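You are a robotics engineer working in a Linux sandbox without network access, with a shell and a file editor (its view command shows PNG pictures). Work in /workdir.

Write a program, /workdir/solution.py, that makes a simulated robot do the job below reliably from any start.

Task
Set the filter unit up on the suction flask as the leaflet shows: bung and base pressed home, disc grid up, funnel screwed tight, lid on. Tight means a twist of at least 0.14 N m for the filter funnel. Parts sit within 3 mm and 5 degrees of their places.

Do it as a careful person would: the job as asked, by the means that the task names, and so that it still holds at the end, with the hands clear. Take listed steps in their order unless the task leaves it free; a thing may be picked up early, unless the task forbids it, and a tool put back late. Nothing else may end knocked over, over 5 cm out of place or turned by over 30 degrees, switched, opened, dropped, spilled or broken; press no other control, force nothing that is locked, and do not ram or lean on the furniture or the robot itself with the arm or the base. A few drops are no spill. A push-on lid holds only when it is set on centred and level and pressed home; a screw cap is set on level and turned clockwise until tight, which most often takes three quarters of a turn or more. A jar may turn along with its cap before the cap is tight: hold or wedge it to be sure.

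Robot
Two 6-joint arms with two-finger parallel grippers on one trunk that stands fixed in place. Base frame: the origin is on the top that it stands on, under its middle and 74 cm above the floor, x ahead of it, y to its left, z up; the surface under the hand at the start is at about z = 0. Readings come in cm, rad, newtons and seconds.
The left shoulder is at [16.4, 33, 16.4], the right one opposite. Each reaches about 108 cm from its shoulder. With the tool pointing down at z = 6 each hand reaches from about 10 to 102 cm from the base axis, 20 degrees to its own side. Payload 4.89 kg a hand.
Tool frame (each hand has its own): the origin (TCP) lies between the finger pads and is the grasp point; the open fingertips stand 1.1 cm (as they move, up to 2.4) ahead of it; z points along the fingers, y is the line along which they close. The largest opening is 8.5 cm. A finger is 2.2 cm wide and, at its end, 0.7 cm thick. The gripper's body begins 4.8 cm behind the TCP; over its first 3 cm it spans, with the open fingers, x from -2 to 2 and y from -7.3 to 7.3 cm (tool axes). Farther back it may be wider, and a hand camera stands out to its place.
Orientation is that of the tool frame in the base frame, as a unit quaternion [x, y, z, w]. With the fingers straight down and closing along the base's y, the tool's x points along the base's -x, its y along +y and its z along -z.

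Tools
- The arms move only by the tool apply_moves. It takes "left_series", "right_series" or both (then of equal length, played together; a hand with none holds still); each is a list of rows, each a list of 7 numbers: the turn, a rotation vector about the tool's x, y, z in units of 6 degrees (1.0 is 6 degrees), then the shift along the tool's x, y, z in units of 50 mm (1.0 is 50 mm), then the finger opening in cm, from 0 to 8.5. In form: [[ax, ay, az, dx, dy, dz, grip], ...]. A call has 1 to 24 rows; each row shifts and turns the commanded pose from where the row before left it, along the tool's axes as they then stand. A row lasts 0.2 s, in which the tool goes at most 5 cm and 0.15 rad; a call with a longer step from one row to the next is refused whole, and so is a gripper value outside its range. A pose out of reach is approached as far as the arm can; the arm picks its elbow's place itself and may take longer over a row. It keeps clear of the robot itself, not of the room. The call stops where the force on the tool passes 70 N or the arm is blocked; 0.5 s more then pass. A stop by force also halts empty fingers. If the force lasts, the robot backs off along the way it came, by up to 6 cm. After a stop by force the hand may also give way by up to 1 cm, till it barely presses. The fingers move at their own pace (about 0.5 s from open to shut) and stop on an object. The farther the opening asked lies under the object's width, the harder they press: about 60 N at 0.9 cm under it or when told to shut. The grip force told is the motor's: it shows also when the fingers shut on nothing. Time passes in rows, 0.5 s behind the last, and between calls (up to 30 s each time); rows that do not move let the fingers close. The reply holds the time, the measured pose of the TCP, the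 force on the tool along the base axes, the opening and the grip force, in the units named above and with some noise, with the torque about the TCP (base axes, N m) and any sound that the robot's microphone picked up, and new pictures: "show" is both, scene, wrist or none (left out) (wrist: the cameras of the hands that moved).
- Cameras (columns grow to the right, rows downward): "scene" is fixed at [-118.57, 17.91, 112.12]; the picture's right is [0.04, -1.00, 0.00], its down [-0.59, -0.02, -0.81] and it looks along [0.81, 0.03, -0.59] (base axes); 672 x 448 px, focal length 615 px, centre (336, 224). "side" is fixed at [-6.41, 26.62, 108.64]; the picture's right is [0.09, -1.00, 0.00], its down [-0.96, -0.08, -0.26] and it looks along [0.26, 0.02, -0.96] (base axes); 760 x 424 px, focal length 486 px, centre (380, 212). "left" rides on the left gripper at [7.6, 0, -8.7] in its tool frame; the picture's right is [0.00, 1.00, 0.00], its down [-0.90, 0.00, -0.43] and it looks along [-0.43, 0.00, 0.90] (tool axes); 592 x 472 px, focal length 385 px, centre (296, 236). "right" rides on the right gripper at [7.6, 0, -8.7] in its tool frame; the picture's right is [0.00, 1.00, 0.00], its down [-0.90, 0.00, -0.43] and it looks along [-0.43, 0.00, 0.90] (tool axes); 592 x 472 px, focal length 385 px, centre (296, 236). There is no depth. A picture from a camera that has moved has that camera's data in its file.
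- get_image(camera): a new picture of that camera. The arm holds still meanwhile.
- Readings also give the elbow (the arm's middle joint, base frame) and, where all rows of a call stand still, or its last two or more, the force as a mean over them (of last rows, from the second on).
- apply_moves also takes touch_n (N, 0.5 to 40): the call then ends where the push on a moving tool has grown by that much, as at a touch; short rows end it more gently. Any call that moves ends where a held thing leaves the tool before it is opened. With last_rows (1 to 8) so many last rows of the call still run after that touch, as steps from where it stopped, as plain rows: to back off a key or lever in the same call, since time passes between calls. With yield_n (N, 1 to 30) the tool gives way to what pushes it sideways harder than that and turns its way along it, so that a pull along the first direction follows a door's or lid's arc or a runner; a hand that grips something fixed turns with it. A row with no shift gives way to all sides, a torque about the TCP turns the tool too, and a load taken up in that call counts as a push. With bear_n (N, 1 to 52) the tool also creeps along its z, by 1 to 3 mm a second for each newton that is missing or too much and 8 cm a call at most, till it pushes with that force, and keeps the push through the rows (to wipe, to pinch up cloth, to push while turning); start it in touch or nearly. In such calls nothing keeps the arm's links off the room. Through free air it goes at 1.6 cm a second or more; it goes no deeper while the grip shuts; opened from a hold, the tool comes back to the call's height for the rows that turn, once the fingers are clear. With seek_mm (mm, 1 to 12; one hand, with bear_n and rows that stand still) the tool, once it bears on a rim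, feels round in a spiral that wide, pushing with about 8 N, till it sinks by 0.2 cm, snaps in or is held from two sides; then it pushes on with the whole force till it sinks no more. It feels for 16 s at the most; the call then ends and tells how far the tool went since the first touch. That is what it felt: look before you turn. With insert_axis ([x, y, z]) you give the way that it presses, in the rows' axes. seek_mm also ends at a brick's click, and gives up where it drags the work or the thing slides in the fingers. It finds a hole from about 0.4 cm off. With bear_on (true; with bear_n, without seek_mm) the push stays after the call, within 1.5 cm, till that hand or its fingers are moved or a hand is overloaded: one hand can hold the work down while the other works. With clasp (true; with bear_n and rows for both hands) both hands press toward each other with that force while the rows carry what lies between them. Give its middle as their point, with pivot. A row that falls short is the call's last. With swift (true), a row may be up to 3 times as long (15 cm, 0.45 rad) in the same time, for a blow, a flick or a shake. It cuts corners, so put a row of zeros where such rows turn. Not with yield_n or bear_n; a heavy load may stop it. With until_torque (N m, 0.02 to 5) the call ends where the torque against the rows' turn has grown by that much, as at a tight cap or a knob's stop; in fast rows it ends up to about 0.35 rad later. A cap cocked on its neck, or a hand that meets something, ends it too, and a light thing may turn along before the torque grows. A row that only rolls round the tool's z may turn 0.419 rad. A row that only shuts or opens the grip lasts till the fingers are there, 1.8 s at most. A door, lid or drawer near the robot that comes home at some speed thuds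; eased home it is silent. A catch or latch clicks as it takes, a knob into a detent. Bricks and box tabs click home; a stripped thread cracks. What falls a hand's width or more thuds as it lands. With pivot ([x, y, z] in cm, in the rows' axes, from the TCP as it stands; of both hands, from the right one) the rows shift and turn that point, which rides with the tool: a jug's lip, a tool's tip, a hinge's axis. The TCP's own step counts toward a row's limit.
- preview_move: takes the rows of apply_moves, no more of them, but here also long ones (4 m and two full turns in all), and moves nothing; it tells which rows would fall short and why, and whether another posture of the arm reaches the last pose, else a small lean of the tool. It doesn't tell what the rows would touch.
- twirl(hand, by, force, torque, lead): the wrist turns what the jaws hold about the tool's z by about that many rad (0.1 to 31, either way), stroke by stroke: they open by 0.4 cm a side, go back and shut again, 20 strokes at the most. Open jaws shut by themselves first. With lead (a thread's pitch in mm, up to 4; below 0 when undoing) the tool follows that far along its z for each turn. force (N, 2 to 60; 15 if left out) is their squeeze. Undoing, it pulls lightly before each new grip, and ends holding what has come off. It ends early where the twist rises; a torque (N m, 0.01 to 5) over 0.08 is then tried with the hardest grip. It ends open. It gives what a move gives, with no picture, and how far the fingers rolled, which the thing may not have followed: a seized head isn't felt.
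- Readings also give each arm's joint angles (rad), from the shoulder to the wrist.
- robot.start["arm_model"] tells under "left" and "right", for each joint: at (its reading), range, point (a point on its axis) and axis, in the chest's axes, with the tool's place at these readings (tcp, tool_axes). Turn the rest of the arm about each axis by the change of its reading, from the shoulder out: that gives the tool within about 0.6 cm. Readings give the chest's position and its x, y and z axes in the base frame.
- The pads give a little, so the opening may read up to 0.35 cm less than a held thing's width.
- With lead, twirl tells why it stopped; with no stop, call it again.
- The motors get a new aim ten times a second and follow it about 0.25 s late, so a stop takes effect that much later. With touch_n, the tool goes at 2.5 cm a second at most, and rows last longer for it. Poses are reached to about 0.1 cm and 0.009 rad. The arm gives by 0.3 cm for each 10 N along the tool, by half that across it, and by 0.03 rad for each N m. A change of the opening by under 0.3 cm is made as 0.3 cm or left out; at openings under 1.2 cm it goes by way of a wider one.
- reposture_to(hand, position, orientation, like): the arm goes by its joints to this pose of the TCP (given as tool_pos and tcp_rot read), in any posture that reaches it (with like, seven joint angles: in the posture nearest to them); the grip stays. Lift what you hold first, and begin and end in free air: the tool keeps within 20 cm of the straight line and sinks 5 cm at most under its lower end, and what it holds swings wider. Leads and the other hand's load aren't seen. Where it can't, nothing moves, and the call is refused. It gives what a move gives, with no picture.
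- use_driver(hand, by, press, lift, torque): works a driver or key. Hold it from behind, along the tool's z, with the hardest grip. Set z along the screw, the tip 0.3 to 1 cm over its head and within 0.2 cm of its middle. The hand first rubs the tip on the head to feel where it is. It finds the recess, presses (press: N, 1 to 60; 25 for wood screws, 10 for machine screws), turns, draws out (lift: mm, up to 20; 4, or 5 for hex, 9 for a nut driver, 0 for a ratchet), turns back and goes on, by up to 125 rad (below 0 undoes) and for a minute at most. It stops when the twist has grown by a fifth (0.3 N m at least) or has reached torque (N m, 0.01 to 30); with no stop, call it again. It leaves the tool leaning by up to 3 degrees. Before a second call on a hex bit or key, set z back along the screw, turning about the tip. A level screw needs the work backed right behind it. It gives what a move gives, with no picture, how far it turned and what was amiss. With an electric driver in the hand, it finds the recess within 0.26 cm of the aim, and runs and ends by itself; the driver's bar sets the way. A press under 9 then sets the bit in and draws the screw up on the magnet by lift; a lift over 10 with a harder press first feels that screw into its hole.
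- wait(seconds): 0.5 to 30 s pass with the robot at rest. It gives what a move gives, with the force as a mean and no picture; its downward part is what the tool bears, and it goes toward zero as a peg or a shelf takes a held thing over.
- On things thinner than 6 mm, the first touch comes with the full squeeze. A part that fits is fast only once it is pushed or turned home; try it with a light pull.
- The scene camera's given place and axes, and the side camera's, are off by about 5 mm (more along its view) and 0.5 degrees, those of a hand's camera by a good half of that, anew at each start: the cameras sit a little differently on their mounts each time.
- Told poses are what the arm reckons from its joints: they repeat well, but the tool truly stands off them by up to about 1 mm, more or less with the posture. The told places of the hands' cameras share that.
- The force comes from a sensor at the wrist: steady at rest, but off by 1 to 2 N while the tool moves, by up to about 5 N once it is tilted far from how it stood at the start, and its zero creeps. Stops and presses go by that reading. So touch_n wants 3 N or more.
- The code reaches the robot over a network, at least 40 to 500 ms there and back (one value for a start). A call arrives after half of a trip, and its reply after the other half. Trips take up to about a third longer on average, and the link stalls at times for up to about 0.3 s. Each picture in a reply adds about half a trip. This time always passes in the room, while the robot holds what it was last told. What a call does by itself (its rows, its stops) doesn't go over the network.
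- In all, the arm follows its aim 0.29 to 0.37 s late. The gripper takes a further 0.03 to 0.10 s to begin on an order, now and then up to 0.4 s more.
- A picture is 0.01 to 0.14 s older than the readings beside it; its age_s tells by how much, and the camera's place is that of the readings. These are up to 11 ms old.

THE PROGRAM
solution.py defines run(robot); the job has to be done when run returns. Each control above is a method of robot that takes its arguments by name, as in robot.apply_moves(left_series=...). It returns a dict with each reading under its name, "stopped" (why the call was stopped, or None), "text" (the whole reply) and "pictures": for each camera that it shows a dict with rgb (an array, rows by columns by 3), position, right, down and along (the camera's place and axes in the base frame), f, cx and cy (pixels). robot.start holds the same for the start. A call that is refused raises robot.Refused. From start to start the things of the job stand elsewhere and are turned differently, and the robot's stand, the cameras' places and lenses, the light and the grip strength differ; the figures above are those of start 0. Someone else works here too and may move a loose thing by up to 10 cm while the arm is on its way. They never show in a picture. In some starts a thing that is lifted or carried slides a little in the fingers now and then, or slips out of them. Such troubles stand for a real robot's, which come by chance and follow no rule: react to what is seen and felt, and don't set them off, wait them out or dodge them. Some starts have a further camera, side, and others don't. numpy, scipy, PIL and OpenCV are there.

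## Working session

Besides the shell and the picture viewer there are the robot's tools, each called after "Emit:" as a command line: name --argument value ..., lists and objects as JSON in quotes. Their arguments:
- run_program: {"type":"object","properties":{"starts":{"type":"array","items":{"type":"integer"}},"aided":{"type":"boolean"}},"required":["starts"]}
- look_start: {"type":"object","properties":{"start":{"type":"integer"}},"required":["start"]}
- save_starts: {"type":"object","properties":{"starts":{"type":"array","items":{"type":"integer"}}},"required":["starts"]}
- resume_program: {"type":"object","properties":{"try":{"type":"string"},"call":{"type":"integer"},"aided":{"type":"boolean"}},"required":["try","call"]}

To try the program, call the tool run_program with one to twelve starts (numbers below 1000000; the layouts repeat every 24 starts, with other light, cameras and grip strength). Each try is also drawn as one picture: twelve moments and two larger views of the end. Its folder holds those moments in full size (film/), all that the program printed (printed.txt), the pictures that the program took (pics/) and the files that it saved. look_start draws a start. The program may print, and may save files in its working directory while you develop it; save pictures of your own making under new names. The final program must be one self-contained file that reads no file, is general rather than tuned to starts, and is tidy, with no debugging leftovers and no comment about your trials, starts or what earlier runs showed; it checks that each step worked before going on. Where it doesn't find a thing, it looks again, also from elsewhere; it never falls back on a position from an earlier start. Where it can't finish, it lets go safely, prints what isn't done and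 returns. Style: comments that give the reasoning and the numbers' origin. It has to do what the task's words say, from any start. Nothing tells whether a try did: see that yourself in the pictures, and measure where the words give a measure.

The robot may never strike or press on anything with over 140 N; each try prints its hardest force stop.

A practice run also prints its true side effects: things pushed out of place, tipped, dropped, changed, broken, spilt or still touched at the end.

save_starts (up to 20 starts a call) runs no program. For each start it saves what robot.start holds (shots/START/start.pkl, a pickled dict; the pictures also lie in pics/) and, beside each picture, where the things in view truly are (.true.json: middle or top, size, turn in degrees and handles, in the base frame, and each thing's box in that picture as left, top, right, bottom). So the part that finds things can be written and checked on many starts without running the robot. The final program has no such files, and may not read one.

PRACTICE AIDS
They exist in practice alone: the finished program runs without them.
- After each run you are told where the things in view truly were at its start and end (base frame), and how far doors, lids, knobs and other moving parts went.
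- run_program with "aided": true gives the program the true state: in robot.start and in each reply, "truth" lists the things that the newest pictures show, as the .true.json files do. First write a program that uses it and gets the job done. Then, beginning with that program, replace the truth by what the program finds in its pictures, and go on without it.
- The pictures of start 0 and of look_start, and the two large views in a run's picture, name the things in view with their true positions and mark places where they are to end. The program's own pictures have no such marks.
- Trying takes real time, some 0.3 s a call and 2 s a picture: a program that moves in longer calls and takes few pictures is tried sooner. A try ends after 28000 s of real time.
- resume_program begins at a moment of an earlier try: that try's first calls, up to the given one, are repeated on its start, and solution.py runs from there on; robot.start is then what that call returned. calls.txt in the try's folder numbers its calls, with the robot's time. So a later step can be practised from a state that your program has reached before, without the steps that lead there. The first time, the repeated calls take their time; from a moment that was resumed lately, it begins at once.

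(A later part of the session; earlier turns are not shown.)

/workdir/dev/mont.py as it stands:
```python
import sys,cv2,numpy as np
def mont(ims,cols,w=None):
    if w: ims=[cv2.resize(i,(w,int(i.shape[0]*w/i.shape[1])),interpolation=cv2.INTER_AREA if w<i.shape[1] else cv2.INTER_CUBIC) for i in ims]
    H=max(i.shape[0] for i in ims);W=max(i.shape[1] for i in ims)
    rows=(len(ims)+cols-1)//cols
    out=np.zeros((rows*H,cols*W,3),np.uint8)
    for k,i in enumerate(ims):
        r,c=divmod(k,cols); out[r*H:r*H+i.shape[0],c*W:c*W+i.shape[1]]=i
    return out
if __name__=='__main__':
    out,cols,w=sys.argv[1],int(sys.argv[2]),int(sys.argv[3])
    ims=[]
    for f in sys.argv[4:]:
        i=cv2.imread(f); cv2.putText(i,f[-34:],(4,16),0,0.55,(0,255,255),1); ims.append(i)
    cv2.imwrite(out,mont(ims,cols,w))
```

Emit:
run_program --starts '[135,136,137,138,139,140,141,142,143,144,145]' --aided true

```text
start 135: the program ran to its end; ended at 736 s after 321 calls; force stops 0; side effects: none; picture: runs/065_start135/film.png
truly, at the start (base frame, cm): suction flask middle [25.6, 22.4, 5.5], turned -163.0 degrees; filter disc middle [27.3, 42.9, 0.5], turned -61.0 degrees; funnel lid middle [26.9, -2.9, 1.3], turned -87.0 degrees; silicone bung middle [26.7, 31.7, 1.4], turned 2.0 degrees; filter base middle [13.9, 18.8, 2.8], turned 60.0 degrees; filter funnel middle [37.9, 35.5, 2.8], turned -57.0 degrees; filter leaflet middle [58.8, 28.2, 13.3], turned -87.0 degrees; scrap tray middle [21.0, 98.0, 1.4], turned -90.0 degrees; stem holder middle [25.0, 51.5, 1.8], turned -90.0 degrees; green oxygen sensor middle [24.0, -12.6, 4.3], turned -90.0 degrees
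truly, at the end (base frame, cm): suction flask middle [25.7, 22.2, 5.5], turned -176.0 degrees; filter disc middle [26.0, 22.2, 15.9], turned -100.0 degrees; funnel lid middle [25.9, 22.2, 23.3], turned -57.0 degrees; silicone bung middle [26.0, 22.2, 11.1], turned -16.0 degrees; filter base middle [26.0, 22.2, 11.7], turned -141.0 degrees; filter funnel middle [26.0, 22.2, 18.7], turned 44.0 degrees
Trouble with the disc: no hand can take it where it lies.
The filter unit is set up.
stack 6 calls 321 real 1334 cpu 208 MB 318

start 136: the program ran to its end; ended at 674 s after 303 calls; force stops 0; side effects: none; picture: runs/065_start136/film.png
truly, at the start (base frame, cm): suction flask middle [54.8, 21.4, 5.5], turned -94.0 degrees; filter disc middle [38.4, 36.9, 0.5], turned 116.0 degrees; funnel lid middle [72.1, 25.6, 1.3], turned 118.0 degrees; silicone bung middle [47.1, 40.0, 1.4], turned 21.0 degrees; filter base middle [40.3, 46.4, 2.8], turned -74.0 degrees; filter funnel middle [63.9, 35.9, 2.8], turned -41.0 degrees; filter leaflet middle [37.5, 71.9, 13.3], turned 54.0 degrees; stem holder middle [37.8, 23.7, 1.8], turned 45.0 degrees
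truly, at the end (base frame, cm): suction flask middle [55.1, 21.4, 5.5], turned -134.0 degrees; funnel lid middle [55.3, 21.5, 23.3], turned 113.0 degrees; silicone bung middle [55.2, 21.6, 11.1], turned -50.0 degrees; filter base middle [55.2, 21.6, 11.7], turned 60.0 degrees; filter funnel middle [55.2, 21.6, 18.7], turned 63.0 degrees
The filter unit is set up.
stack 6 calls 303 real 1237 cpu 184 MB 313

start 137: the program ran to its end; ended at 727 s after 369 calls; force stops 0; side effects: none; picture: runs/065_start137/film.png
truly, at the start (base frame, cm): suction flask middle [19.5, -26.9, 5.5], turned 23.0 degrees; filter disc middle [35.4, -41.2, 0.5], turned 131.0 degrees; funnel lid middle [41.3, -18.6, 1.3], turned -93.0 degrees; silicone bung middle [27.3, -50.0, 1.4], turned 68.0 degrees; filter base middle [28.7, -13.9, 2.8], turned 5.0 degrees; filter funnel middle [50.0, -40.2, 2.8], turned -124.0 degrees; filter leaflet middle [47.0, 1.6, 13.3], turned -40.0 degrees; stem holder middle [13.1, -13.1, 1.8], turned -45.0 degrees
truly, at the end (base frame, cm): suction flask middle [19.7, -26.4, 5.5], turned 0.0 degrees; filter disc middle [19.4, -26.4, 15.9], turned -68.0 degrees; funnel lid middle [19.6, -26.4, 23.3], turned -108.0 degrees; silicone bung middle [19.5, -26.4, 11.1], turned 72.0 degrees; filter base middle [19.5, -26.4, 11.7], turned 65.0 degrees; filter funnel middle [19.5, -26.4, 18.7], turned -130.0 degrees
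The filter unit is set up.
stack 6 calls 369 real 1320 cpu 196 MB 327

start 138: the program ran to its end; ended at 865 s after 347 calls; force stops 0; side effects: none; picture: runs/065_start138/film.png
truly, at the start (base frame, cm): suction flask middle [32.0, -31.2, 5.5], turned -74.0 degrees; filter disc middle [36.7, -16.3, 0.5], turned 21.0 degrees; funnel lid middle [14.7, -21.8, 1.3], turned -13.0 degrees; silicone bung middle [26.2, -49.8, 1.4], turned -50.0 degrees; filter base middle [24.0, -8.1, 2.8], turned -175.0 degrees; filter funnel middle [49.6, -34.3, 2.8], turned -102.0 degrees; green oxygen sensor middle [54.2, -55.6, 4.3], turned -45.0 degrees; blue acidity sensor middle [56.7, -58.1, 4.3], turned -45.0 degrees; yellow turbidity sensor middle [59.3, -60.7, 4.3], turned -45.0 degrees; filter leaflet middle [52.3, -5.1, 13.3], turned -50.0 degrees; red conductivity sensor middle [61.8, -63.2, 4.3], turned -45.0 degrees; wiper shaft middle [64.4, -65.7, 5.5], turned -45.0 degrees; sensor holder middle [60.8, -62.2, 2.5], turned -45.0 degrees; wiper brush middle [67.7, -69.0, 4.0], turned -45.0 degrees
truly, at the end (base frame, cm): suction flask middle [32.3, -31.3, 5.5], turned -107.0 degrees; filter disc middle [32.4, -31.0, 15.9], turned -50.0 degrees; funnel lid middle [32.4, -31.0, 23.3], turned 17.0 degrees; silicone bung middle [32.4, -31.1, 11.1], turned 136.0 degrees; filter base middle [32.4, -31.1, 11.7], turned -19.0 degrees; filter funnel middle [32.4, -31.1, 18.7], turned 78.0 degrees
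The filter unit is set up.
stack 6 calls 347 real 1303 cpu 157 MB 377

start 139: the program ran to its end; ended at 742 s after 355 calls; force stops 0; side effects: none; picture: runs/065_start139/film.png
truly, at the start (base frame, cm): suction flask middle [51.6, -51.1, 5.5], turned -179.0 degrees; filter disc middle [71.7, -34.5, 0.5], turned -79.0 degrees; funnel lid middle [25.5, -22.8, 1.3], turned 61.0 degrees; silicone bung middle [45.3, -12.6, 1.4], turned 11.0 degrees; filter base middle [62.4, -29.9, 2.8], turned 179.0 degrees; filter funnel middle [40.8, -34.8, 2.8], turned 165.0 degrees; filter leaflet middle [32.9, -61.4, 13.3], turned 133.0 degrees; green oxygen sensor middle [23.6, -8.1, 4.3], turned 135.0 degrees; blue acidity sensor middle [21.1, -5.5, 4.3], turned 135.0 degrees; yellow turbidity sensor middle [18.5, -3.0, 4.3], turned 135.0 degrees; red conductivity sensor middle [16.0, -0.4, 4.3], turned 135.0 degrees; wiper shaft middle [13.4, 2.1, 5.5], turned 135.0 degrees; sensor holder middle [17.0, -1.4, 2.5], turned 135.0 degrees; wiper brush middle [10.1, 5.4, 4.0], turned 135.0 degrees
truly, at the end (base frame, cm): suction flask middle [48.2, -44.1, 5.5], turned 171.0 degrees; filter disc middle [48.5, -44.1, 15.9], turned 6.0 degrees; funnel lid middle [48.5, -44.1, 23.3], turned -179.0 degrees; silicone bung middle [48.5, -44.1, 11.1], turned -90.0 degrees; filter base middle [48.5, -44.1, 11.7], turned 29.0 degrees; filter funnel middle [48.5, -44.1, 18.7], turned -80.0 degrees
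Trouble with the bung: the fingers did not get hold of it.
The filter unit is set up.
stack 6 calls 355 real 1282 cpu 174 MB 339

start 140: the program ran to its end; ended at 643 s after 350 calls; force stops 0; side effects: none; picture: runs/065_start140/film.png
truly, at the start (base frame, cm): suction flask middle [62.6, 25.6, 5.5], turned 54.0 degrees; filter disc middle [60.0, 37.8, 0.5], turned -69.0 degrees; funnel lid middle [75.8, 52.9, 1.3], turned -11.0 degrees; silicone bung middle [76.4, 39.5, 1.4], turned 77.0 degrees; filter base middle [42.7, 36.9, 2.8], turned -86.0 degrees; filter funnel middle [49.4, 44.2, 2.8], turned 139.0 degrees; filter leaflet middle [32.3, 62.7, 13.3], turned 42.0 degrees; stem holder middle [37.8, 23.7, 1.8], turned 45.0 degrees
truly, at the end (base frame, cm): suction flask middle [63.3, 25.3, 5.5], turned 42.0 degrees; filter disc middle [63.1, 25.1, 15.9], turned -103.0 degrees; funnel lid middle [63.2, 25.0, 23.3], turned -26.0 degrees; silicone bung middle [63.1, 25.1, 11.1], turned 74.0 degrees; filter base middle [63.1, 25.1, 11.7], turned 24.0 degrees; filter funnel middle [63.1, 25.1, 18.7], turned -141.0 degrees
Trouble with the disc: it slipped out of the fingers.
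The filter unit is set up.
stack 6 calls 350 real 1131 cpu 133 MB 357

start 141: the program ran to its end; ended at 678 s after 323 calls; force stops 0; side effects: none; picture: runs/065_start141/film.png
truly, at the start (base frame, cm): suction flask middle [35.0, -23.3, 5.5], turned 4.0 degrees; filter disc middle [24.4, -31.3, 0.5], turned 134.0 degrees; funnel lid middle [37.9, -37.4, 1.3], turned -33.0 degrees; silicone bung middle [28.6, -14.8, 1.4], turned 51.0 degrees; filter base middle [17.1, -35.4, 2.8], turned 140.0 degrees; filter funnel middle [40.9, -53.6, 2.8], turned 100.0 degrees; filter leaflet middle [48.3, -0.8, 13.3], turned -41.0 degrees; stem holder middle [9.5, -9.5, 1.8], turned -45.0 degrees
truly, at the end (base frame, cm): suction flask middle [35.1, -23.6, 5.5], turned -28.0 degrees; filter disc middle [34.9, -23.5, 15.9], turned 13.0 degrees; funnel lid middle [35.0, -23.6, 23.3], turned -18.0 degrees; silicone bung middle [34.9, -23.5, 11.1], turned -4.0 degrees; filter base middle [34.9, -23.5, 11.7], turned -107.0 degrees; filter funnel middle [34.9, -23.5, 18.7], turned -62.0 degrees
The filter unit is set up.
stack 6 calls 323 real 1210 cpu 157 MB 331

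start 142: the program ran to its end; ended at 638 s after 323 calls; force stops 0; side effects: none; picture: runs/065_start142/film.png
truly, at the start (base frame, cm): suction flask middle [32.5, -29.6, 5.5], turned -165.0 degrees; filter disc middle [14.0, -29.6, 0.5], turned 80.0 degrees; funnel lid middle [29.0, -48.0, 1.3], turned 23.0 degrees; silicone bung middle [14.0, -19.1, 1.4], turned 126.0 degrees; filter base middle [26.6, -6.2, 2.8], turned 160.0 degrees; filter funnel middle [49.3, -35.0, 2.8], turned -140.0 degrees; green oxygen sensor middle [54.2, -55.6, 4.3], turned -45.0 degrees; filter leaflet middle [50.1, -2.2, 13.3], turned -55.0 degrees; blue acidity sensor middle [56.7, -58.1, 4.3], turned -45.0 degrees; yellow turbidity sensor middle [59.3, -60.7, 4.3], turned -45.0 degrees; red conductivity sensor middle [61.8, -63.2, 4.3], turned -45.0 degrees; wiper shaft middle [64.4, -65.7, 5.5], turned -45.0 degrees; sensor holder middle [60.8, -62.2, 2.5], turned -45.0 degrees; wiper brush middle [67.7, -69.0, 4.0], turned -45.0 degrees
truly, at the end (base frame, cm): suction flask middle [33.1, -29.6, 5.5], turned -176.0 degrees; filter disc middle [33.3, -29.6, 15.9], turned 91.0 degrees; funnel lid middle [33.3, -29.7, 23.3], turned -176.0 degrees; silicone bung middle [33.3, -29.6, 11.1], turned 105.0 degrees; filter base middle [33.3, -29.6, 11.7], turned 40.0 degrees; filter funnel middle [33.3, -29.6, 18.7], turned -118.0 degrees
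The filter unit is set up.
stack 6 calls 323 real 1171 cpu 162 MB 311

start 143: the program ran to its end; ended at 641 s after 351 calls; force stops 0; side effects: none; picture: runs/065_start143/film.png
truly, at the start (base frame, cm): suction flask middle [38.7, -33.3, 5.5], turned -107.0 degrees; filter disc middle [40.3, -50.9, 0.5], turned -42.0 degrees; funnel lid middle [49.5, -42.7, 1.3], turned 125.0 degrees; silicone bung middle [59.5, -42.8, 1.4], turned -47.0 degrees; filter base middle [20.5, -44.3, 2.8], turned -150.0 degrees; filter funnel middle [46.6, -59.8, 2.8], turned -168.0 degrees; filter leaflet middle [43.4, -7.5, 13.3], turned -47.0 degrees; green oxygen sensor middle [57.7, -66.2, 4.3], turned -45.0 degrees; blue acidity sensor middle [60.3, -68.7, 4.3], turned -45.0 degrees; yellow turbidity sensor middle [62.8, -71.3, 4.3], turned -45.0 degrees; red conductivity sensor middle [65.4, -73.8, 4.3], turned -45.0 degrees
truly, at the end (base frame, cm): suction flask middle [39.2, -34.0, 5.5], turned -127.0 degrees; filter disc middle [39.3, -33.8, 15.9], turned -42.0 degrees; funnel lid middle [39.4, -33.9, 23.3], turned 141.0 degrees; silicone bung middle [39.3, -33.8, 11.1], turned -55.0 degrees; filter base middle [39.3, -33.8, 11.7], turned 130.0 degrees; filter funnel middle [39.3, -33.8, 18.7], turned 46.0 degrees
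The filter unit is set up.
stack 6 calls 351 real 1158 cpu 152 MB 363

start 144: the program ran to its end; ended at 630 s after 270 calls; force stops 0; side effects: none; picture: runs/065_start144/film.png
truly, at the start (base frame, cm): suction flask middle [23.6, 10.6, 5.5], turned 142.0 degrees; filter disc middle [3.7, -13.1, 0.5], turned 114.0 degrees; funnel lid middle [6.6, 10.3, 1.3], turned -42.0 degrees; silicone bung middle [-7.3, 11.2, 1.4], turned -85.0 degrees; filter base middle [11.2, 25.2, 2.8], turned 159.0 degrees; filter funnel middle [16.0, 1.0, 2.8], turned -71.0 degrees; filter leaflet middle [36.9, -7.1, 13.3], turned -145.0 degrees; scrap tray middle [55.9, 61.5, 1.4], turned -135.0 degrees; new plate middle [53.7, 79.2, 0.5], turned -135.0 degrees; stem holder middle [25.8, 25.8, 1.8], turned -135.0 degrees
truly, at the end (base frame, cm): suction flask middle [23.7, 10.7, 5.5], turned 142.0 degrees; filter disc middle [8.4, 14.4, 0.5], turned 53.0 degrees; funnel lid middle [6.2, 9.8, 1.3], turned -36.0 degrees; silicone bung middle [23.9, 10.6, 11.1], turned -6.0 degrees; filter base middle [23.9, 10.6, 11.7], turned 45.0 degrees; filter funnel middle [16.0, 1.0, 2.8], turned -71.0 degrees
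Trouble with the disc: no hand can take it where it lies.
Trouble with the disc: the left arm has no free way.
Trouble with the disc: it slipped out of the fingers.
Trouble with the disc: the left arm has no free way.
Trouble with the disc: the left arm has no free way.
Trouble with the disc: the left arm has no free way.
Trouble with the disc: the left arm has no free way.
Trouble with the disc: the left arm has no free way.
Trouble with the disc: the left arm has no free way.
Trouble with the disc: the left arm has no free way.
Trouble with the disc: the left arm has no free way.
Trouble with the disc: the left arm has no free way.
Not done: disc, funnel, lid
stack 3 calls 270 real 1236 cpu 223 MB 376

start 145: the program ran to its end; ended at 1286 s after 435 calls; force stops 0; side effects: none; picture: runs/065_start145/film.png
truly, at the start (base frame, cm): suction flask middle [26.1, 20.6, 5.5], turned -11.0 degrees; filter disc middle [36.3, 42.4, 0.5], turned 43.0 degrees; funnel lid middle [13.6, 10.9, 1.3], turned -54.0 degrees; silicone bung middle [22.3, 1.2, 1.4], turned 24.0 degrees; filter base middle [11.5, 20.7, 2.8], turned -24.0 degrees; filter funnel middle [36.6, 24.6, 2.8], turned 80.0 degrees; stem holder middle [25.0, 51.5, 1.8], turned -90.0 degrees; filter leaflet middle [58.9, 25.9, 13.3], turned -98.0 degrees; green oxygen sensor middle [24.0, -12.6, 4.3], turned -90.0 degrees; blue acidity sensor middle [24.0, -16.2, 4.3], turned -90.0 degrees; yellow turbidity sensor middle [24.0, -19.8, 4.3], turned -90.0 degrees; red conductivity sensor middle [24.0, -23.4, 4.3], turned -90.0 degrees
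truly, at the end (base frame, cm): suction flask middle [26.2, 20.7, 5.5], turned -11.0 degrees; filter disc middle [36.3, 42.4, 0.5], turned 43.0 degrees; funnel lid middle [13.6, 10.9, 1.3], turned -54.0 degrees; silicone bung middle [26.0, 20.7, 11.1], turned 53.0 degrees; filter base middle [48.4, -25.9, 1.9], turned -2.0 degrees; filter funnel middle [36.6, 24.6, 2.8], turned 80.0 degrees
Trouble with the base: it slipped out of the fingers.
Trouble with the base: no hand can take it where it lies.
Trouble with the base: no hand can take it where it lies.
Trouble with the base: no hand can take it where it lies.
Trouble with the base: no hand can take it where it lies.
Trouble with the base: no hand can take it where it lies.
Trouble with the base: no hand can take it where it lies.
Trouble with the base: no hand can take it where it lies.
Trouble with the base: no hand can take it where it lies.
Trouble with the base: no hand can take it where it lies.
Trouble with the base: no hand can take it where it lies.
Trouble with the base: no hand can take it where it lies.
Not done: base, disc, funnel, lid
stack 2 calls 435 real 2479 cpu 1062 MB 394
```

```bash
cd /workdir; ls runs | tail -15; wc -l src/*.py; cat dev/sm.sh; cat dev/ck.py; cat dev/harness.py
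```

```text
062_start133
062_start134
063_start128
064_start128
065_start135
065_start136
065_start137
065_start138
065_start139
065_start140
065_start141
065_start142
065_start143
065_start144
065_start145
    10 src/00_head.py
   125 src/10_geometry.py
   190 src/20_arm.py
   220 src/30_plan.py
   240 src/40_view.py
   199 src/50_fit.py
    67 src/52_parts.py
   197 src/54_find.py
    86 src/56_holds.py
   143 src/60_rig.py
   132 src/70_survey.py
   323 src/80_place.py
   216 src/84_grasp.py
   508 src/90_job.py
  2656 total
#!/bin/bash
# summary of runs
cd /workdir/runs
for r in "$@"; do echo "== $r"; python3 - $r <<'P'
import sys,re
L=open(sys.argv[1]+'/log.txt').read().split('\n'); miss=0; o=[]; srch=False
for l in L:
    m=re.match(r'\[(\d+) (\d+)s\]\s+(.*)',l)
    if not m: continue
    n,t,x=m.groups()
    if x.startswith('MISS'): miss+=1
    elif x.startswith('PUT'): o.append(f'{x[4:6]}@'+x.split()[-1].rstrip(']')+(f'm{miss}' if miss else '')); miss=0
    elif x.startswith('grip '): o.append(x[9:].split(' c')[0].replace('right ','r').replace('left ','l'))
    elif x.startswith('SETBACK'): o.append('SLIP' if 'Slipped' in x else f'@{n} '+x[8:110].upper())
    elif x.startswith('search'): o.append('S:'+x[7:9]); srch=True
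    elif x.startswith('spot') and 'True' in x and (srch or int(n)>140): o.append(f'found{n} t'+re.search(r'tilt (\d+)',x)[1]+'/'+(re.search(r' t(\d+) z',x) or '??')[1]); srch=False
    elif x.startswith('lose'): o.append('lose:'+x[5:7])
    elif x.startswith('CHECK'): o.append(f'@{n}')
    elif 'until_torque' in x: o.append('T' if 'torque grew' in x else 't')
    if 'heard' in x and 'thud' not in x: o.append(re.search(r"heard: ([^']*)",x)[1])
    if 'leant' in x or 'passed its' in x: o.append(f'@{n} !!'+x[x.rfind(', \'') if 'passed' in x else x.rfind('[\''):][:70])
print(' '.join(o))
P
done
from t_find import *
import harness
def ck(r,n):
    job=pickle.load(open(f'/workdir/runs/{r}/ck_{n}.pkl','rb')); harness.relink(job); return job
def mapimg(pl,marks=(),scale=5):
    H=pl.bench.heights; im=cv2.applyColorMap(np.uint8(np.clip(H*9,0,255)),cv2.COLORMAP_JET); im[H==0]=90; im[(H>pl.bench.measured())]//=2
    im=cv2.resize(im,None,fx=scale,fy=scale,interpolation=0)
    px=lambda p:(int((p[1]-GRID_LOW[1]+.5)*scale),int((p[0]-GRID_LOW[0]+.5)*scale))
    for p,P in pl.poses.items(): cv2.circle(im,px(p.middle(P)),int(p.radius*scale),(255,255,255),1); cv2.putText(im,p.name[:2],px(p.middle(P)),0,.4,(255,255,255))
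    for b in pl.rig.balls():
        if b[2]<20: cv2.circle(im,px(b),int(b[3]*scale),(0,0,0),1)
    for m in marks: cv2.circle(im,px(m),3,(255,0,255),-1)
    return im[20*scale:150*scale,35*scale:215*scale]
def lean(hold): return round(np.arctan2(-hold.tool[0,2],-hold.tool[2,2])/DEG)
def why(P,pose,holds,hands=HANDS):
  for h in hands:
    for hold in holds:
        tools=pose@np.array([turn(s*Z) for s in circle(24)])@hold.tool
        tools=tools[(tools[:,2,2]<.05)&(abs(tools[:,2,1])<.6)]
        if not len(tools): continue
        runs=np.stack([tools@shift(-6*Z),tools@shift(-3*Z),tools,shift(1.5*Z)@tools,shift(3*Z)@tools],1)
        sp=P.space(h,hold.width,pose,3); J,l=sp.rate(runs,P.swing[h]); k=np.argmax(l)
        if l[k]>-9:
            c,g=sp.gaps(J[k]); i,b=np.unravel_index(np.argmin(g),g.shape); print(h,hold.width,lean(hold),l[k].round(2),'step',i,'ball',b,c[i,b],J[k,2])
def pics(run,rig,near=None,within_=40):
    import glob,json; V=[]
    for f in sorted(glob.glob(f'/workdir/runs/{run}/pics/*.json')):
        if 'true' in f: continue
        c=json.load(open(f)); name=f.split('_')[-1][:-5]
        if name not in HANDS or near is not None and norm(np.array(c['position'])-near)>within_: continue
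        v=View(name,cv2.imread(f[:-4]+'png')[...,::-1].copy(),frame(c['position'],c['along'],c['right']),float(c['f']),np.array([c['cx'],c['cy']])-.5,FIXED_BALLS); v.pose=v.told@rig.mount[name]; v.file=f.split('/')[-1]; V.append(v)
    return V
# dev wrapper: logs, checkpoints, resume
import sys,os; sys.path.insert(0,'/workdir/dev')
from exp import *
import lib, traceback
from t_map import draw
from mont import mont
class Spy:
    def __init__(s,robot,n=0): s.r=robot; s.start=robot.start; s.Refused=robot.Refused; s.n=n; s.T={}; s.upd(robot.start)
    def upd(s,r): s.T.update({t['name']:t for t in r.get('truth',[])})
    def __getattr__(s,k):
        f=getattr(s.r,k)
        def g(**kw):
            if DROP and k=='apply_moves' and len(kw)==1 and job.place.load:
                (h,(part,_)),=job.place.load.items(); rows=kw.get(h+'_series')
                if rows and DROP.get(part.name) and np.any(np.array(rows)[:,:6]):
                    n=DROP[part.name]; DROP[part.name]=max(0,n-len(rows))
                    if n<=len(rows):
                        rows=[list(x) for x in rows[:n+1]]; g0=rows[0][6]
                        for x in rows[max(0,n-2):]: x[6]=min(8.5,g0+2.0)
                        s.n+=2; f(**{h+'_series':rows}); r=dict(f(**{h+'_series':[[0]*6+[g0]]*3})); s.upd(r)
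                        r['stopped']='the held thing left the tool'; log('DROPPED left the tool [\'',part.name,r[h+'_tool_pos']); return r
            s.n+=1; r=f(**kw); s.upd(r)
            if k!='get_image':
                h='left' if 'left_series' in kw else 'right'; opt={a:b for a,b in kw.items() if 'series' not in a}
                extra=[l for l in r['text'].split('\n') if not l.startswith(('left_','right_','chest','time','left joints','right joints'))]
                rows=kw.get(h+'_series',[[0]*7])
                if opt or extra or (not np.any(np.array(rows)[:,:6]) and r[h+'_gripper_force']>2): log(f"  {h[0]} {opt} n{len(rows)} g{rows[-1][6]:.1f}",r[h+'_tool_pos'],'F',r[h+'_force'],'M',r[h+'_moment'],'op',r[h+'_opening'],r[h+'_gripper_force'],[e.replace('the force on the tool changed by as much as was asked','TOUCH').split('; the commanded')[0].replace('stopped in row','st').replace(f' ({h} hand)','')[:170] for e in extra] or '')
            return r
        return g
spy=None; t0=time.time(); fitn=[0]
def log(*a):
    with open('log.txt','a') as f: print(f'[{spy.n} {time.time()-t0:.0f}s]',*a,file=f)
def true(part):
    t=spy.T.get(NAMES[part.name]); return f"TRUE {t['centre']} y{t['yaw']} t{t['tilt']} z{t['foot_top_z'][0]}" if t else ''
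def say(part,P): return f"{part.middle(P)} tilt {angle(P[:3,2],Z)/DEG:.1f} z {P[2,3]:.2f}"
def short(a):
    if isinstance(a,Part): return a.name
    if isinstance(a,str): return a
    if isinstance(a,Way): return f"way({a.hand} {np.arctan2(-a.hold.tool[0,2],-a.hold.tool[2,2])/DEG:.0f} c{a.cost:.1f})"
    return ''
def trace(cls,name):
    f=getattr(cls,name)
    def g(self,*a,**k):
        log(name,*[x for x in map(short,a) if x]); return f(self,*a,**k)
    setattr(cls,name,g)
lastfit=[]
def save_fit(tag,fit):
    pickle.dump((fit.pose,fit.views),open(f'fit_{spy.n:04d}_{tag}.pkl','wb'))
    try: cv2.imwrite(f'fit_{spy.n:04d}_{tag}.jpg',mont([cv2.resize(draw(v,[fit],2,30),(330,330)) for v in fit.views[-3:]],3))
    except Exception as e: log('nodraw',e)
def instrument():
    View.__getstate__=lambda s:{k:v for k,v in s.__dict__.items() if k not in('edges','colours')}
    Rig.__getstate__=lambda s:{k:({a:b for a,b in v.items() if a!='pictures'} if k=='readings' else v) for k,v in s.__dict__.items() if k!='robot'}
    Job.__getstate__=lambda s:{k:v for k,v in s.__dict__.items() if k!='troubles'}
    fi=Fit.__init__
    def init(s,*a,**k): fi(s,*a,**k); lastfit[:]=lastfit[-3:]+[s]
    Fit.__init__=init
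    for n in 'pick_up grip deliver lay_down set_on press_home screw_tight let_go locate withdraw set_aside shove'.split(): trace(Job,n)
    for n in 'search lose'.split(): trace(Workplace,n)
    def after(cls,name,fn):
        f=getattr(cls,name)
        def g(self,*a,**k):
            r=None
            try: r=f(self,*a,**k); return r
            finally: fn(self,r,*a)
        setattr(cls,name,g)
    def conf(s,r,part,views,*a):
        f=lastfit[-1]; log('confirm',part.name,r,len(views),'m%.2f s%.2f n%d'%(getattr(f,'merit',-1),f.support,f.count),say(part,f.pose),true(part)); save_fit('c'+part.name,f)
    after(Workplace,'confirm',conf)
    def insp(s,r,part,views,*a):
        f=min(lastfit[-3:],key=lambda f:unlikeness(f.pose,s.place.poses.get(part,lastfit[-1].pose))); log('inspect',r,part.name,len(views),'s%.2f n%d'%(f.support,f.count),say(part,f.pose),true(part)); save_fit('i'+part.name,f)
    after(Job,'inspect',insp)
    def hold(s,r,hand):
        view=lastfit[-1].views[0]; part,h=s.place.load[view.name]; f=min(lastfit[-3:],key=lambda f:norm((f.pose-view.tool@inv(h.tool)).ravel()))
        log('hold',part.name,['%.2f'%x.support for x in lastfit[-3:] if x.views[0] is view],f.count,f.offset*f.spread*[1,1,1,57,57,57],say(part,f.pose),true(part)); save_fit('h'+part.name,f)
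    after(Job,'check_hold',hold)
    after(Groping,'missed',lambda s,r,o:log('    MISS',o,'z %.2f'%job.held_pose(*job.place.load)[2,3],'next',s.best()))
    lg=Job.let_go
    def let_go(s,hand):
        if hand in s.place.load: log('    PUT',s.place.load[hand][0].name,s.held_pose(hand)[:3,3]-flat(s.place.last_seen[FLASK]))
        return lg(s,hand)
    Job.let_go=let_go
    after(Workplace,'accept',lambda s,r,part,views,*a:log('spot',part.name,r,len(views),say(part,s.poses[part]) if r else '',true(part)))
    after(Survey,'cover',lambda s,r,*a:pickle.dump((s.views,[s.rig.latest[c] for c in s.rig.fixed_cameras],dict(spy.T)),open(f'sv_{spy.n}.pkl','wb')))
    sg=lib.sightings
    def sight(part,*a,**k):
        F=sorted(sg(part,*a,**k),key=lambda f:-f.merit); log('  sightings',[(round(f.merit,2),*map(int,part.middle(f.pose)[:2]),int(angle(f.pose[:3,2],Z)/DEG)) for f in F[:3]]); return F
    lib.sightings=sight
    def checkpoint(s,*a): pickle.dump(s,open(f'ck_{spy.n}.pkl','wb')); log('CHECKPOINT')
    m=Job.mount
    def mount(s,part):
        if part in s.place.stack: return
        if part.name==STOP[0]: checkpoint(s); raise SystemExit
        checkpoint(s)
        try: return m(s,part)
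        except Exception as e:
            log('SETBACK',repr(e)); STOP[1]-=1
            if STOP[1]<0: print('too many',repr(e)); traceback.print_exc(file=open('log.txt','a')); raise SystemExit
            raise
    Job.mount=mount
STOP=[None,3]; DROP={}
def relink(job):
    N={p.name:p for p in PARTS}
    def fix(x):
        if isinstance(x,Part): return N[x.name]
        if type(x) is dict: return {fix(k):fix(v) for k,v in x.items()}
        if type(x) in(list,tuple,set): return type(x)(fix(v) for v in x)
        return x
    for o in job,job.place: o.__dict__.update(fix(o.__dict__))
    job.place.__dict__.setdefault('mapped_without',{BASE:1}); job.place.__dict__.setdefault('handled',set(PARTS[1:len(job.place.stack)+1])); [job.place.__dict__.setdefault(k,np.zeros(GRID_SIZE[:2],bool)) for k in('bare','cluttered')]; job.place.bench.__dict__.setdefault('origins',np.zeros(len(job.place.bench.points))); job.place.bench.__dict__.setdefault('stations',1); job.place.__dict__.setdefault('dead_ends',{h:[] for h in HANDS})
def first_sight(job,run):
    o=job.rig.__dict__.pop('open_handed',None)
    if o: job.rig.picture_sum={h:sum(v.rgb.astype(np.float32) for v in o[h]) for h in o}; job.rig.picture_count={h:len(o[h]) for h in o}
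    import glob,re
    if job.place.bare.any() or job.place.top is None: return
    n=sorted(int(re.search(r'ck_(\d+)',f)[1]) for f in glob.glob(f'/workdir/runs/{run}/ck_*'))[1]
    j=pickle.load(open(f'/workdir/runs/{run}/ck_{n}.pkl','rb')); relink(j)
    V=[v for h in HANDS for v in j.rig.open_handed[h][2::3]]
    r=roughness(V); t=((r>ROUGH)|(j.place.bench.measured()>2))&(distance_to_cylinders(PLACES+Z,j.place.obstacles()+MAST)>3); job.place.cluttered=ndimage.grey_closing(t,7); job.place.bare=(r>0)&~job.place.cluttered
def main(robot,resume=None,stop=None,setbacks=3,drop=()):
    global spy,t0,job
    np.set_printoptions(legacy='1.25'); t0=time.time()
    STOP[:]=stop,setbacks; rng=np.random.default_rng(int(np.sum(robot.start['pictures']['scene']['rgb'])) if robot.start.get('pictures',{}).get('scene') else 0); DROP.update({p:int(rng.integers(7,28)) for p in drop})
    if not hasattr(Job,'_i'): instrument(); Job._i=1
    try:
        if resume:
            spy=Spy(robot,resume[1]); job=pickle.load(open(f'/workdir/runs/{resume[0]}/ck_{resume[1]}.pkl','rb')); job.rig.robot=spy; relink(job); first_sight(job,resume[0]); job.troubles=(Setback,robot.Refused)
        else: spy=Spy(robot); job=Job(spy)
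        job.run()
    except SystemExit: pass
    print('stack',len(job.place.stack),'calls',spy.n,'real',round(time.time()-t0),'cpu',round(time.process_time()),'MB',__import__('resource').getrusage(0).ru_maxrss//1024)
```

```bash
cd /workdir; ls runs/065_start144 | head -80; cut -c1-220 runs/065_start144/log.txt | tail -70
```

```text
calls.txt
ck_0.pkl
ck_132.pkl
ck_173.pkl
ck_223.pkl
ck_246.pkl
ck_270.pkl
film
film.png
fit_0095_cbung.jpg
fit_0095_cbung.pkl
fit_0099_cbung.jpg
fit_0099_cbung.pkl
fit_0105_hbung.jpg
fit_0105_hbung.pkl
fit_0109_cflask.jpg
fit_0109_cflask.pkl
fit_0111_hbung.jpg
fit_0111_hbung.pkl
fit_0113_cflask.jpg
fit_0113_cflask.pkl
fit_0113_hbung.jpg
fit_0113_hbung.pkl
fit_0115_cflask.jpg
fit_0115_cflask.pkl
fit_0115_hbung.jpg
fit_0115_hbung.pkl
fit_0120_hbung.jpg
fit_0120_hbung.pkl
fit_0125_ibung.jpg
fit_0125_ibung.pkl
fit_0134_cbase.jpg
fit_0134_cbase.pkl
fit_0134_clid.jpg
fit_0134_clid.pkl
fit_0137_cbase.jpg
fit_0137_cbase.pkl
fit_0143_hbase.jpg
fit_0143_hbase.pkl
fit_0146_cbung.jpg
fit_0146_cbung.pkl
fit_0148_hbase.jpg
fit_0148_hbase.pkl
fit_0150_cbung.jpg
fit_0150_cbung.pkl
fit_0150_hbase.jpg
fit_0150_hbase.pkl
fit_0152_cbung.jpg
fit_0152_cbung.pkl
fit_0152_hbase.jpg
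fit_0152_hbase.pkl
fit_0159_hbase.jpg
fit_0159_hbase.pkl
fit_0166_ibase.jpg
fit_0166_ibase.pkl
fit_0212_cdisc.jpg
fit_0212_cdisc.pkl
fit_0216_cdisc.jpg
fit_0216_cdisc.pkl
fit_0222_hdisc.jpg
fit_0222_hdisc.pkl
fit_0224_hdisc.jpg
fit_0224_hdisc.pkl
fit_0235_cdisc.jpg
fit_0235_cdisc.pkl
fit_0238_cdisc.jpg
fit_0238_cdisc.pkl
fit_0244_hdisc.jpg
fit_0244_hdisc.pkl
fit_0250_idisc.jpg
fit_0250_idisc.pkl
log.txt
pics
printed.txt
solution.py
sv_197.pkl
sv_269.pkl
sv_48.pkl
sv_81.pkl
sv_90.pkl
[173 795s] locate disc
[173 795s] search disc
[197 875s]   sightings [(0.94, 3, -13, 0), (0.5, 27, -2, 90), (0.4, 6, 11, 0)]
[204 904s]   sightings [(0.86, 3, -13, 0)]
[204 905s] spot disc True 1 [  3.75 -13.03   0.51] tilt 0.0 z 0.06 TRUE [3.7, -13.1, 0.5] y114.0 t0 z0.0
[204 908s] pick_up disc
[212 971s] confirm disc True 1 m0.83 s0.83 n59 [  3.78 -12.99   0.51] tilt 0.0 z 0.06 TRUE [3.7, -13.1, 0.5] y114.0 t0 z0.0
[216 976s] confirm disc True 1 m1.00 s1.00 n63 [  3.79 -13.01   0.53] tilt 0.0 z 0.08 TRUE [3.7, -13.1, 0.5] y114.0 t0 z0.0
[216 976s] grip way(left -30 c14.1) disc
[218 981s]   l {'touch_n': 6.0} n19 g5.9 [3.24, -13.48, 3.53] F [0.2, -0.9, -0.4] M [0.12, 0.0, 0.04] op 5.92 0.0 
[219 982s]   l {'touch_n': 6.0} n3 g5.9 [3.48, -13.29, 2.82] F [-0.3, -0.7, 0.1] M [0.08, -0.03, 0.01] op 5.92 0.2 
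[220 983s]   l {} n3 g3.4 [3.46, -13.31, 2.84] F [-0.4, 0.3, 3.7] M [0.09, -0.11, 0.02] op 4.08 30.2 
[221 986s] deliver left disc
[222 987s] hold disc ['0.93', '0.95'] 82 [-0.11 -0.    0.03  0.   -0.23  0.  ] [  3.83 -12.99   3.38] tilt 0.0 z 2.93 TRUE [3.8, -13.1, 3.4] y114.0 t0 z3.0
[222 1011s] lay_down left
[222 1036s] SETBACK Setback('the left arm has no free way')
[223 1060s]   l {} n3 g3.4 [3.54, -13.29, 5.78] F [0.1, -0.6, -0.9] M [0.11, -0.03, -0.01] op 4.08 30.6 
[223 1060s] CHECKPOINT
[223 1060s] deliver left disc
[224 1062s] hold disc ['0.95', '0.95'] 82 [-0.03 -0.    0.03  0.01 -0.22  0.  ] [  3.82 -12.99   3.33] tilt 0.2 z 2.88 TRUE [3.8, -13.1, 3.4] y114.0 t0 z2.9
[224 1083s] lay_down left
[229 1139s]   l {'touch_n': 4.0} n24 g3.4 [30.72, 59.42, 3.76] F [-0.7, 0.6, 1.3] M [0.01, -0.05, 0.07] op 4.0 28.7 
[230 1142s]   l {'touch_n': 4.0} n19 g3.4 [30.64, 59.45, 3.08] F [-0.4, 0.6, 1.7] M [0.01, -0.01, 0.03] op 4.0 28.5 ['st 10: TOUCH']
[230 1142s]     PUT disc [ 6.82 48.55  0.16]
[230 1142s] let_go left
[232 1145s] pick_up disc
[235 1151s] confirm disc True 1 m0.93 s0.93 n59 [30.83 59.01  0.46] tilt 0.0 z 0.01 TRUE [30.8, 59.0, 0.5] y4.0 t0 z0.0
[238 1156s] confirm disc True 1 m0.93 s0.93 n79 [30.83 59.03  0.46] tilt 0.0 z 0.01 TRUE [30.8, 59.0, 0.5] y4.0 t0 z0.0
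[238 1156s] grip way(left -0 c2.3) disc
[240 1160s]   l {'touch_n': 6.0} n19 g5.9 [30.86, 59.03, 3.27] F [-0.3, 0.0, -0.3] M [0.0, -0.04, -0.01] op 5.92 0.1 
[241 1162s]   l {'touch_n': 6.0} n2 g5.9 [30.85, 59.01, 2.65] F [-0.1, -0.4, 0.2] M [0.04, -0.01, 0.0] op 5.92 0.1 
[242 1163s]   l {} n3 g3.4 [30.85, 59.0, 2.66] F [0.0, -0.3, -0.1] M [0.04, 0.0, 0.0] op 4.04 29.6 
[243 1165s] deliver left disc
[244 1167s] hold disc ['0.74', '0.77'] 88 [-0.11  0.   -0.03 -0.    0.1   0.  ] [30.82 59.09  3.39] tilt 0.1 z 2.94 TRUE [30.8, 59.0, 3.5] y4.0 t0 z3.0
[245 1172s]   l {} n19 g3.4 [27.25, 12.63, 27.99] F [0.4, -0.3, -0.5] M [0.03, 0.07, -0.02] op 3.32 0.0 ['heard: thud', 'st 17: the held thing left the tool']
[245 1172s] SETBACK Slipped('it slipped out of the fingers')
[246 1173s] CHECKPOINT
[246 1173s] locate disc
[250 1179s] lose disc
[250 1179s] inspect False disc 2 s0.74 n88 [23.72 10.74 15.53] tilt 2.4 z 15.08 TRUE [8.4, 14.4, 0.5] y53.0 t0 z0.0
[250 1179s] search disc
[269 1218s]   sightings [(0.85, 8, 14, 0), (0.5, 6, 8, 90), (0.34, 28, 25, 180)]
[269 1219s] spot disc True 1 [ 8.52 14.35  0.49] tilt 0.0 z 0.04 TRUE [8.4, 14.4, 0.5] y53.0 t0 z0.0
[269 1220s] pick_up disc
[270 1226s] SETBACK Setback('the left arm has no free way')
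[270 1226s] CHECKPOINT
[270 1227s] pick_up disc
[270 1228s] SETBACK Setback('the left arm has no free way')
[270 1228s] CHECKPOINT
[270 1228s] pick_up disc
[270 1229s] SETBACK Setback('the left arm has no free way')
[270 1229s] CHECKPOINT
[270 1229s] pick_up disc
[270 1230s] SETBACK Setback('the left arm has no free way')
[270 1230s] CHECKPOINT
[270 1230s] pick_up disc
[270 1231s] SETBACK Setback('the left arm has no free way')
[270 1231s] CHECKPOINT
[270 1231s] pick_up disc
[270 1232s] SETBACK Setback('the left arm has no free way')
[270 1232s] CHECKPOINT
[270 1233s] pick_up disc
[270 1233s] SETBACK Setback('the left arm has no free way')
[270 1233s] CHECKPOINT
[270 1234s] pick_up disc
[270 1234s] SETBACK Setback('the left arm has no free way')
[270 1234s] CHECKPOINT
[270 1235s] pick_up disc
[270 1235s] SETBACK Setback('the left arm has no free way')
[270 1235s] withdraw
```

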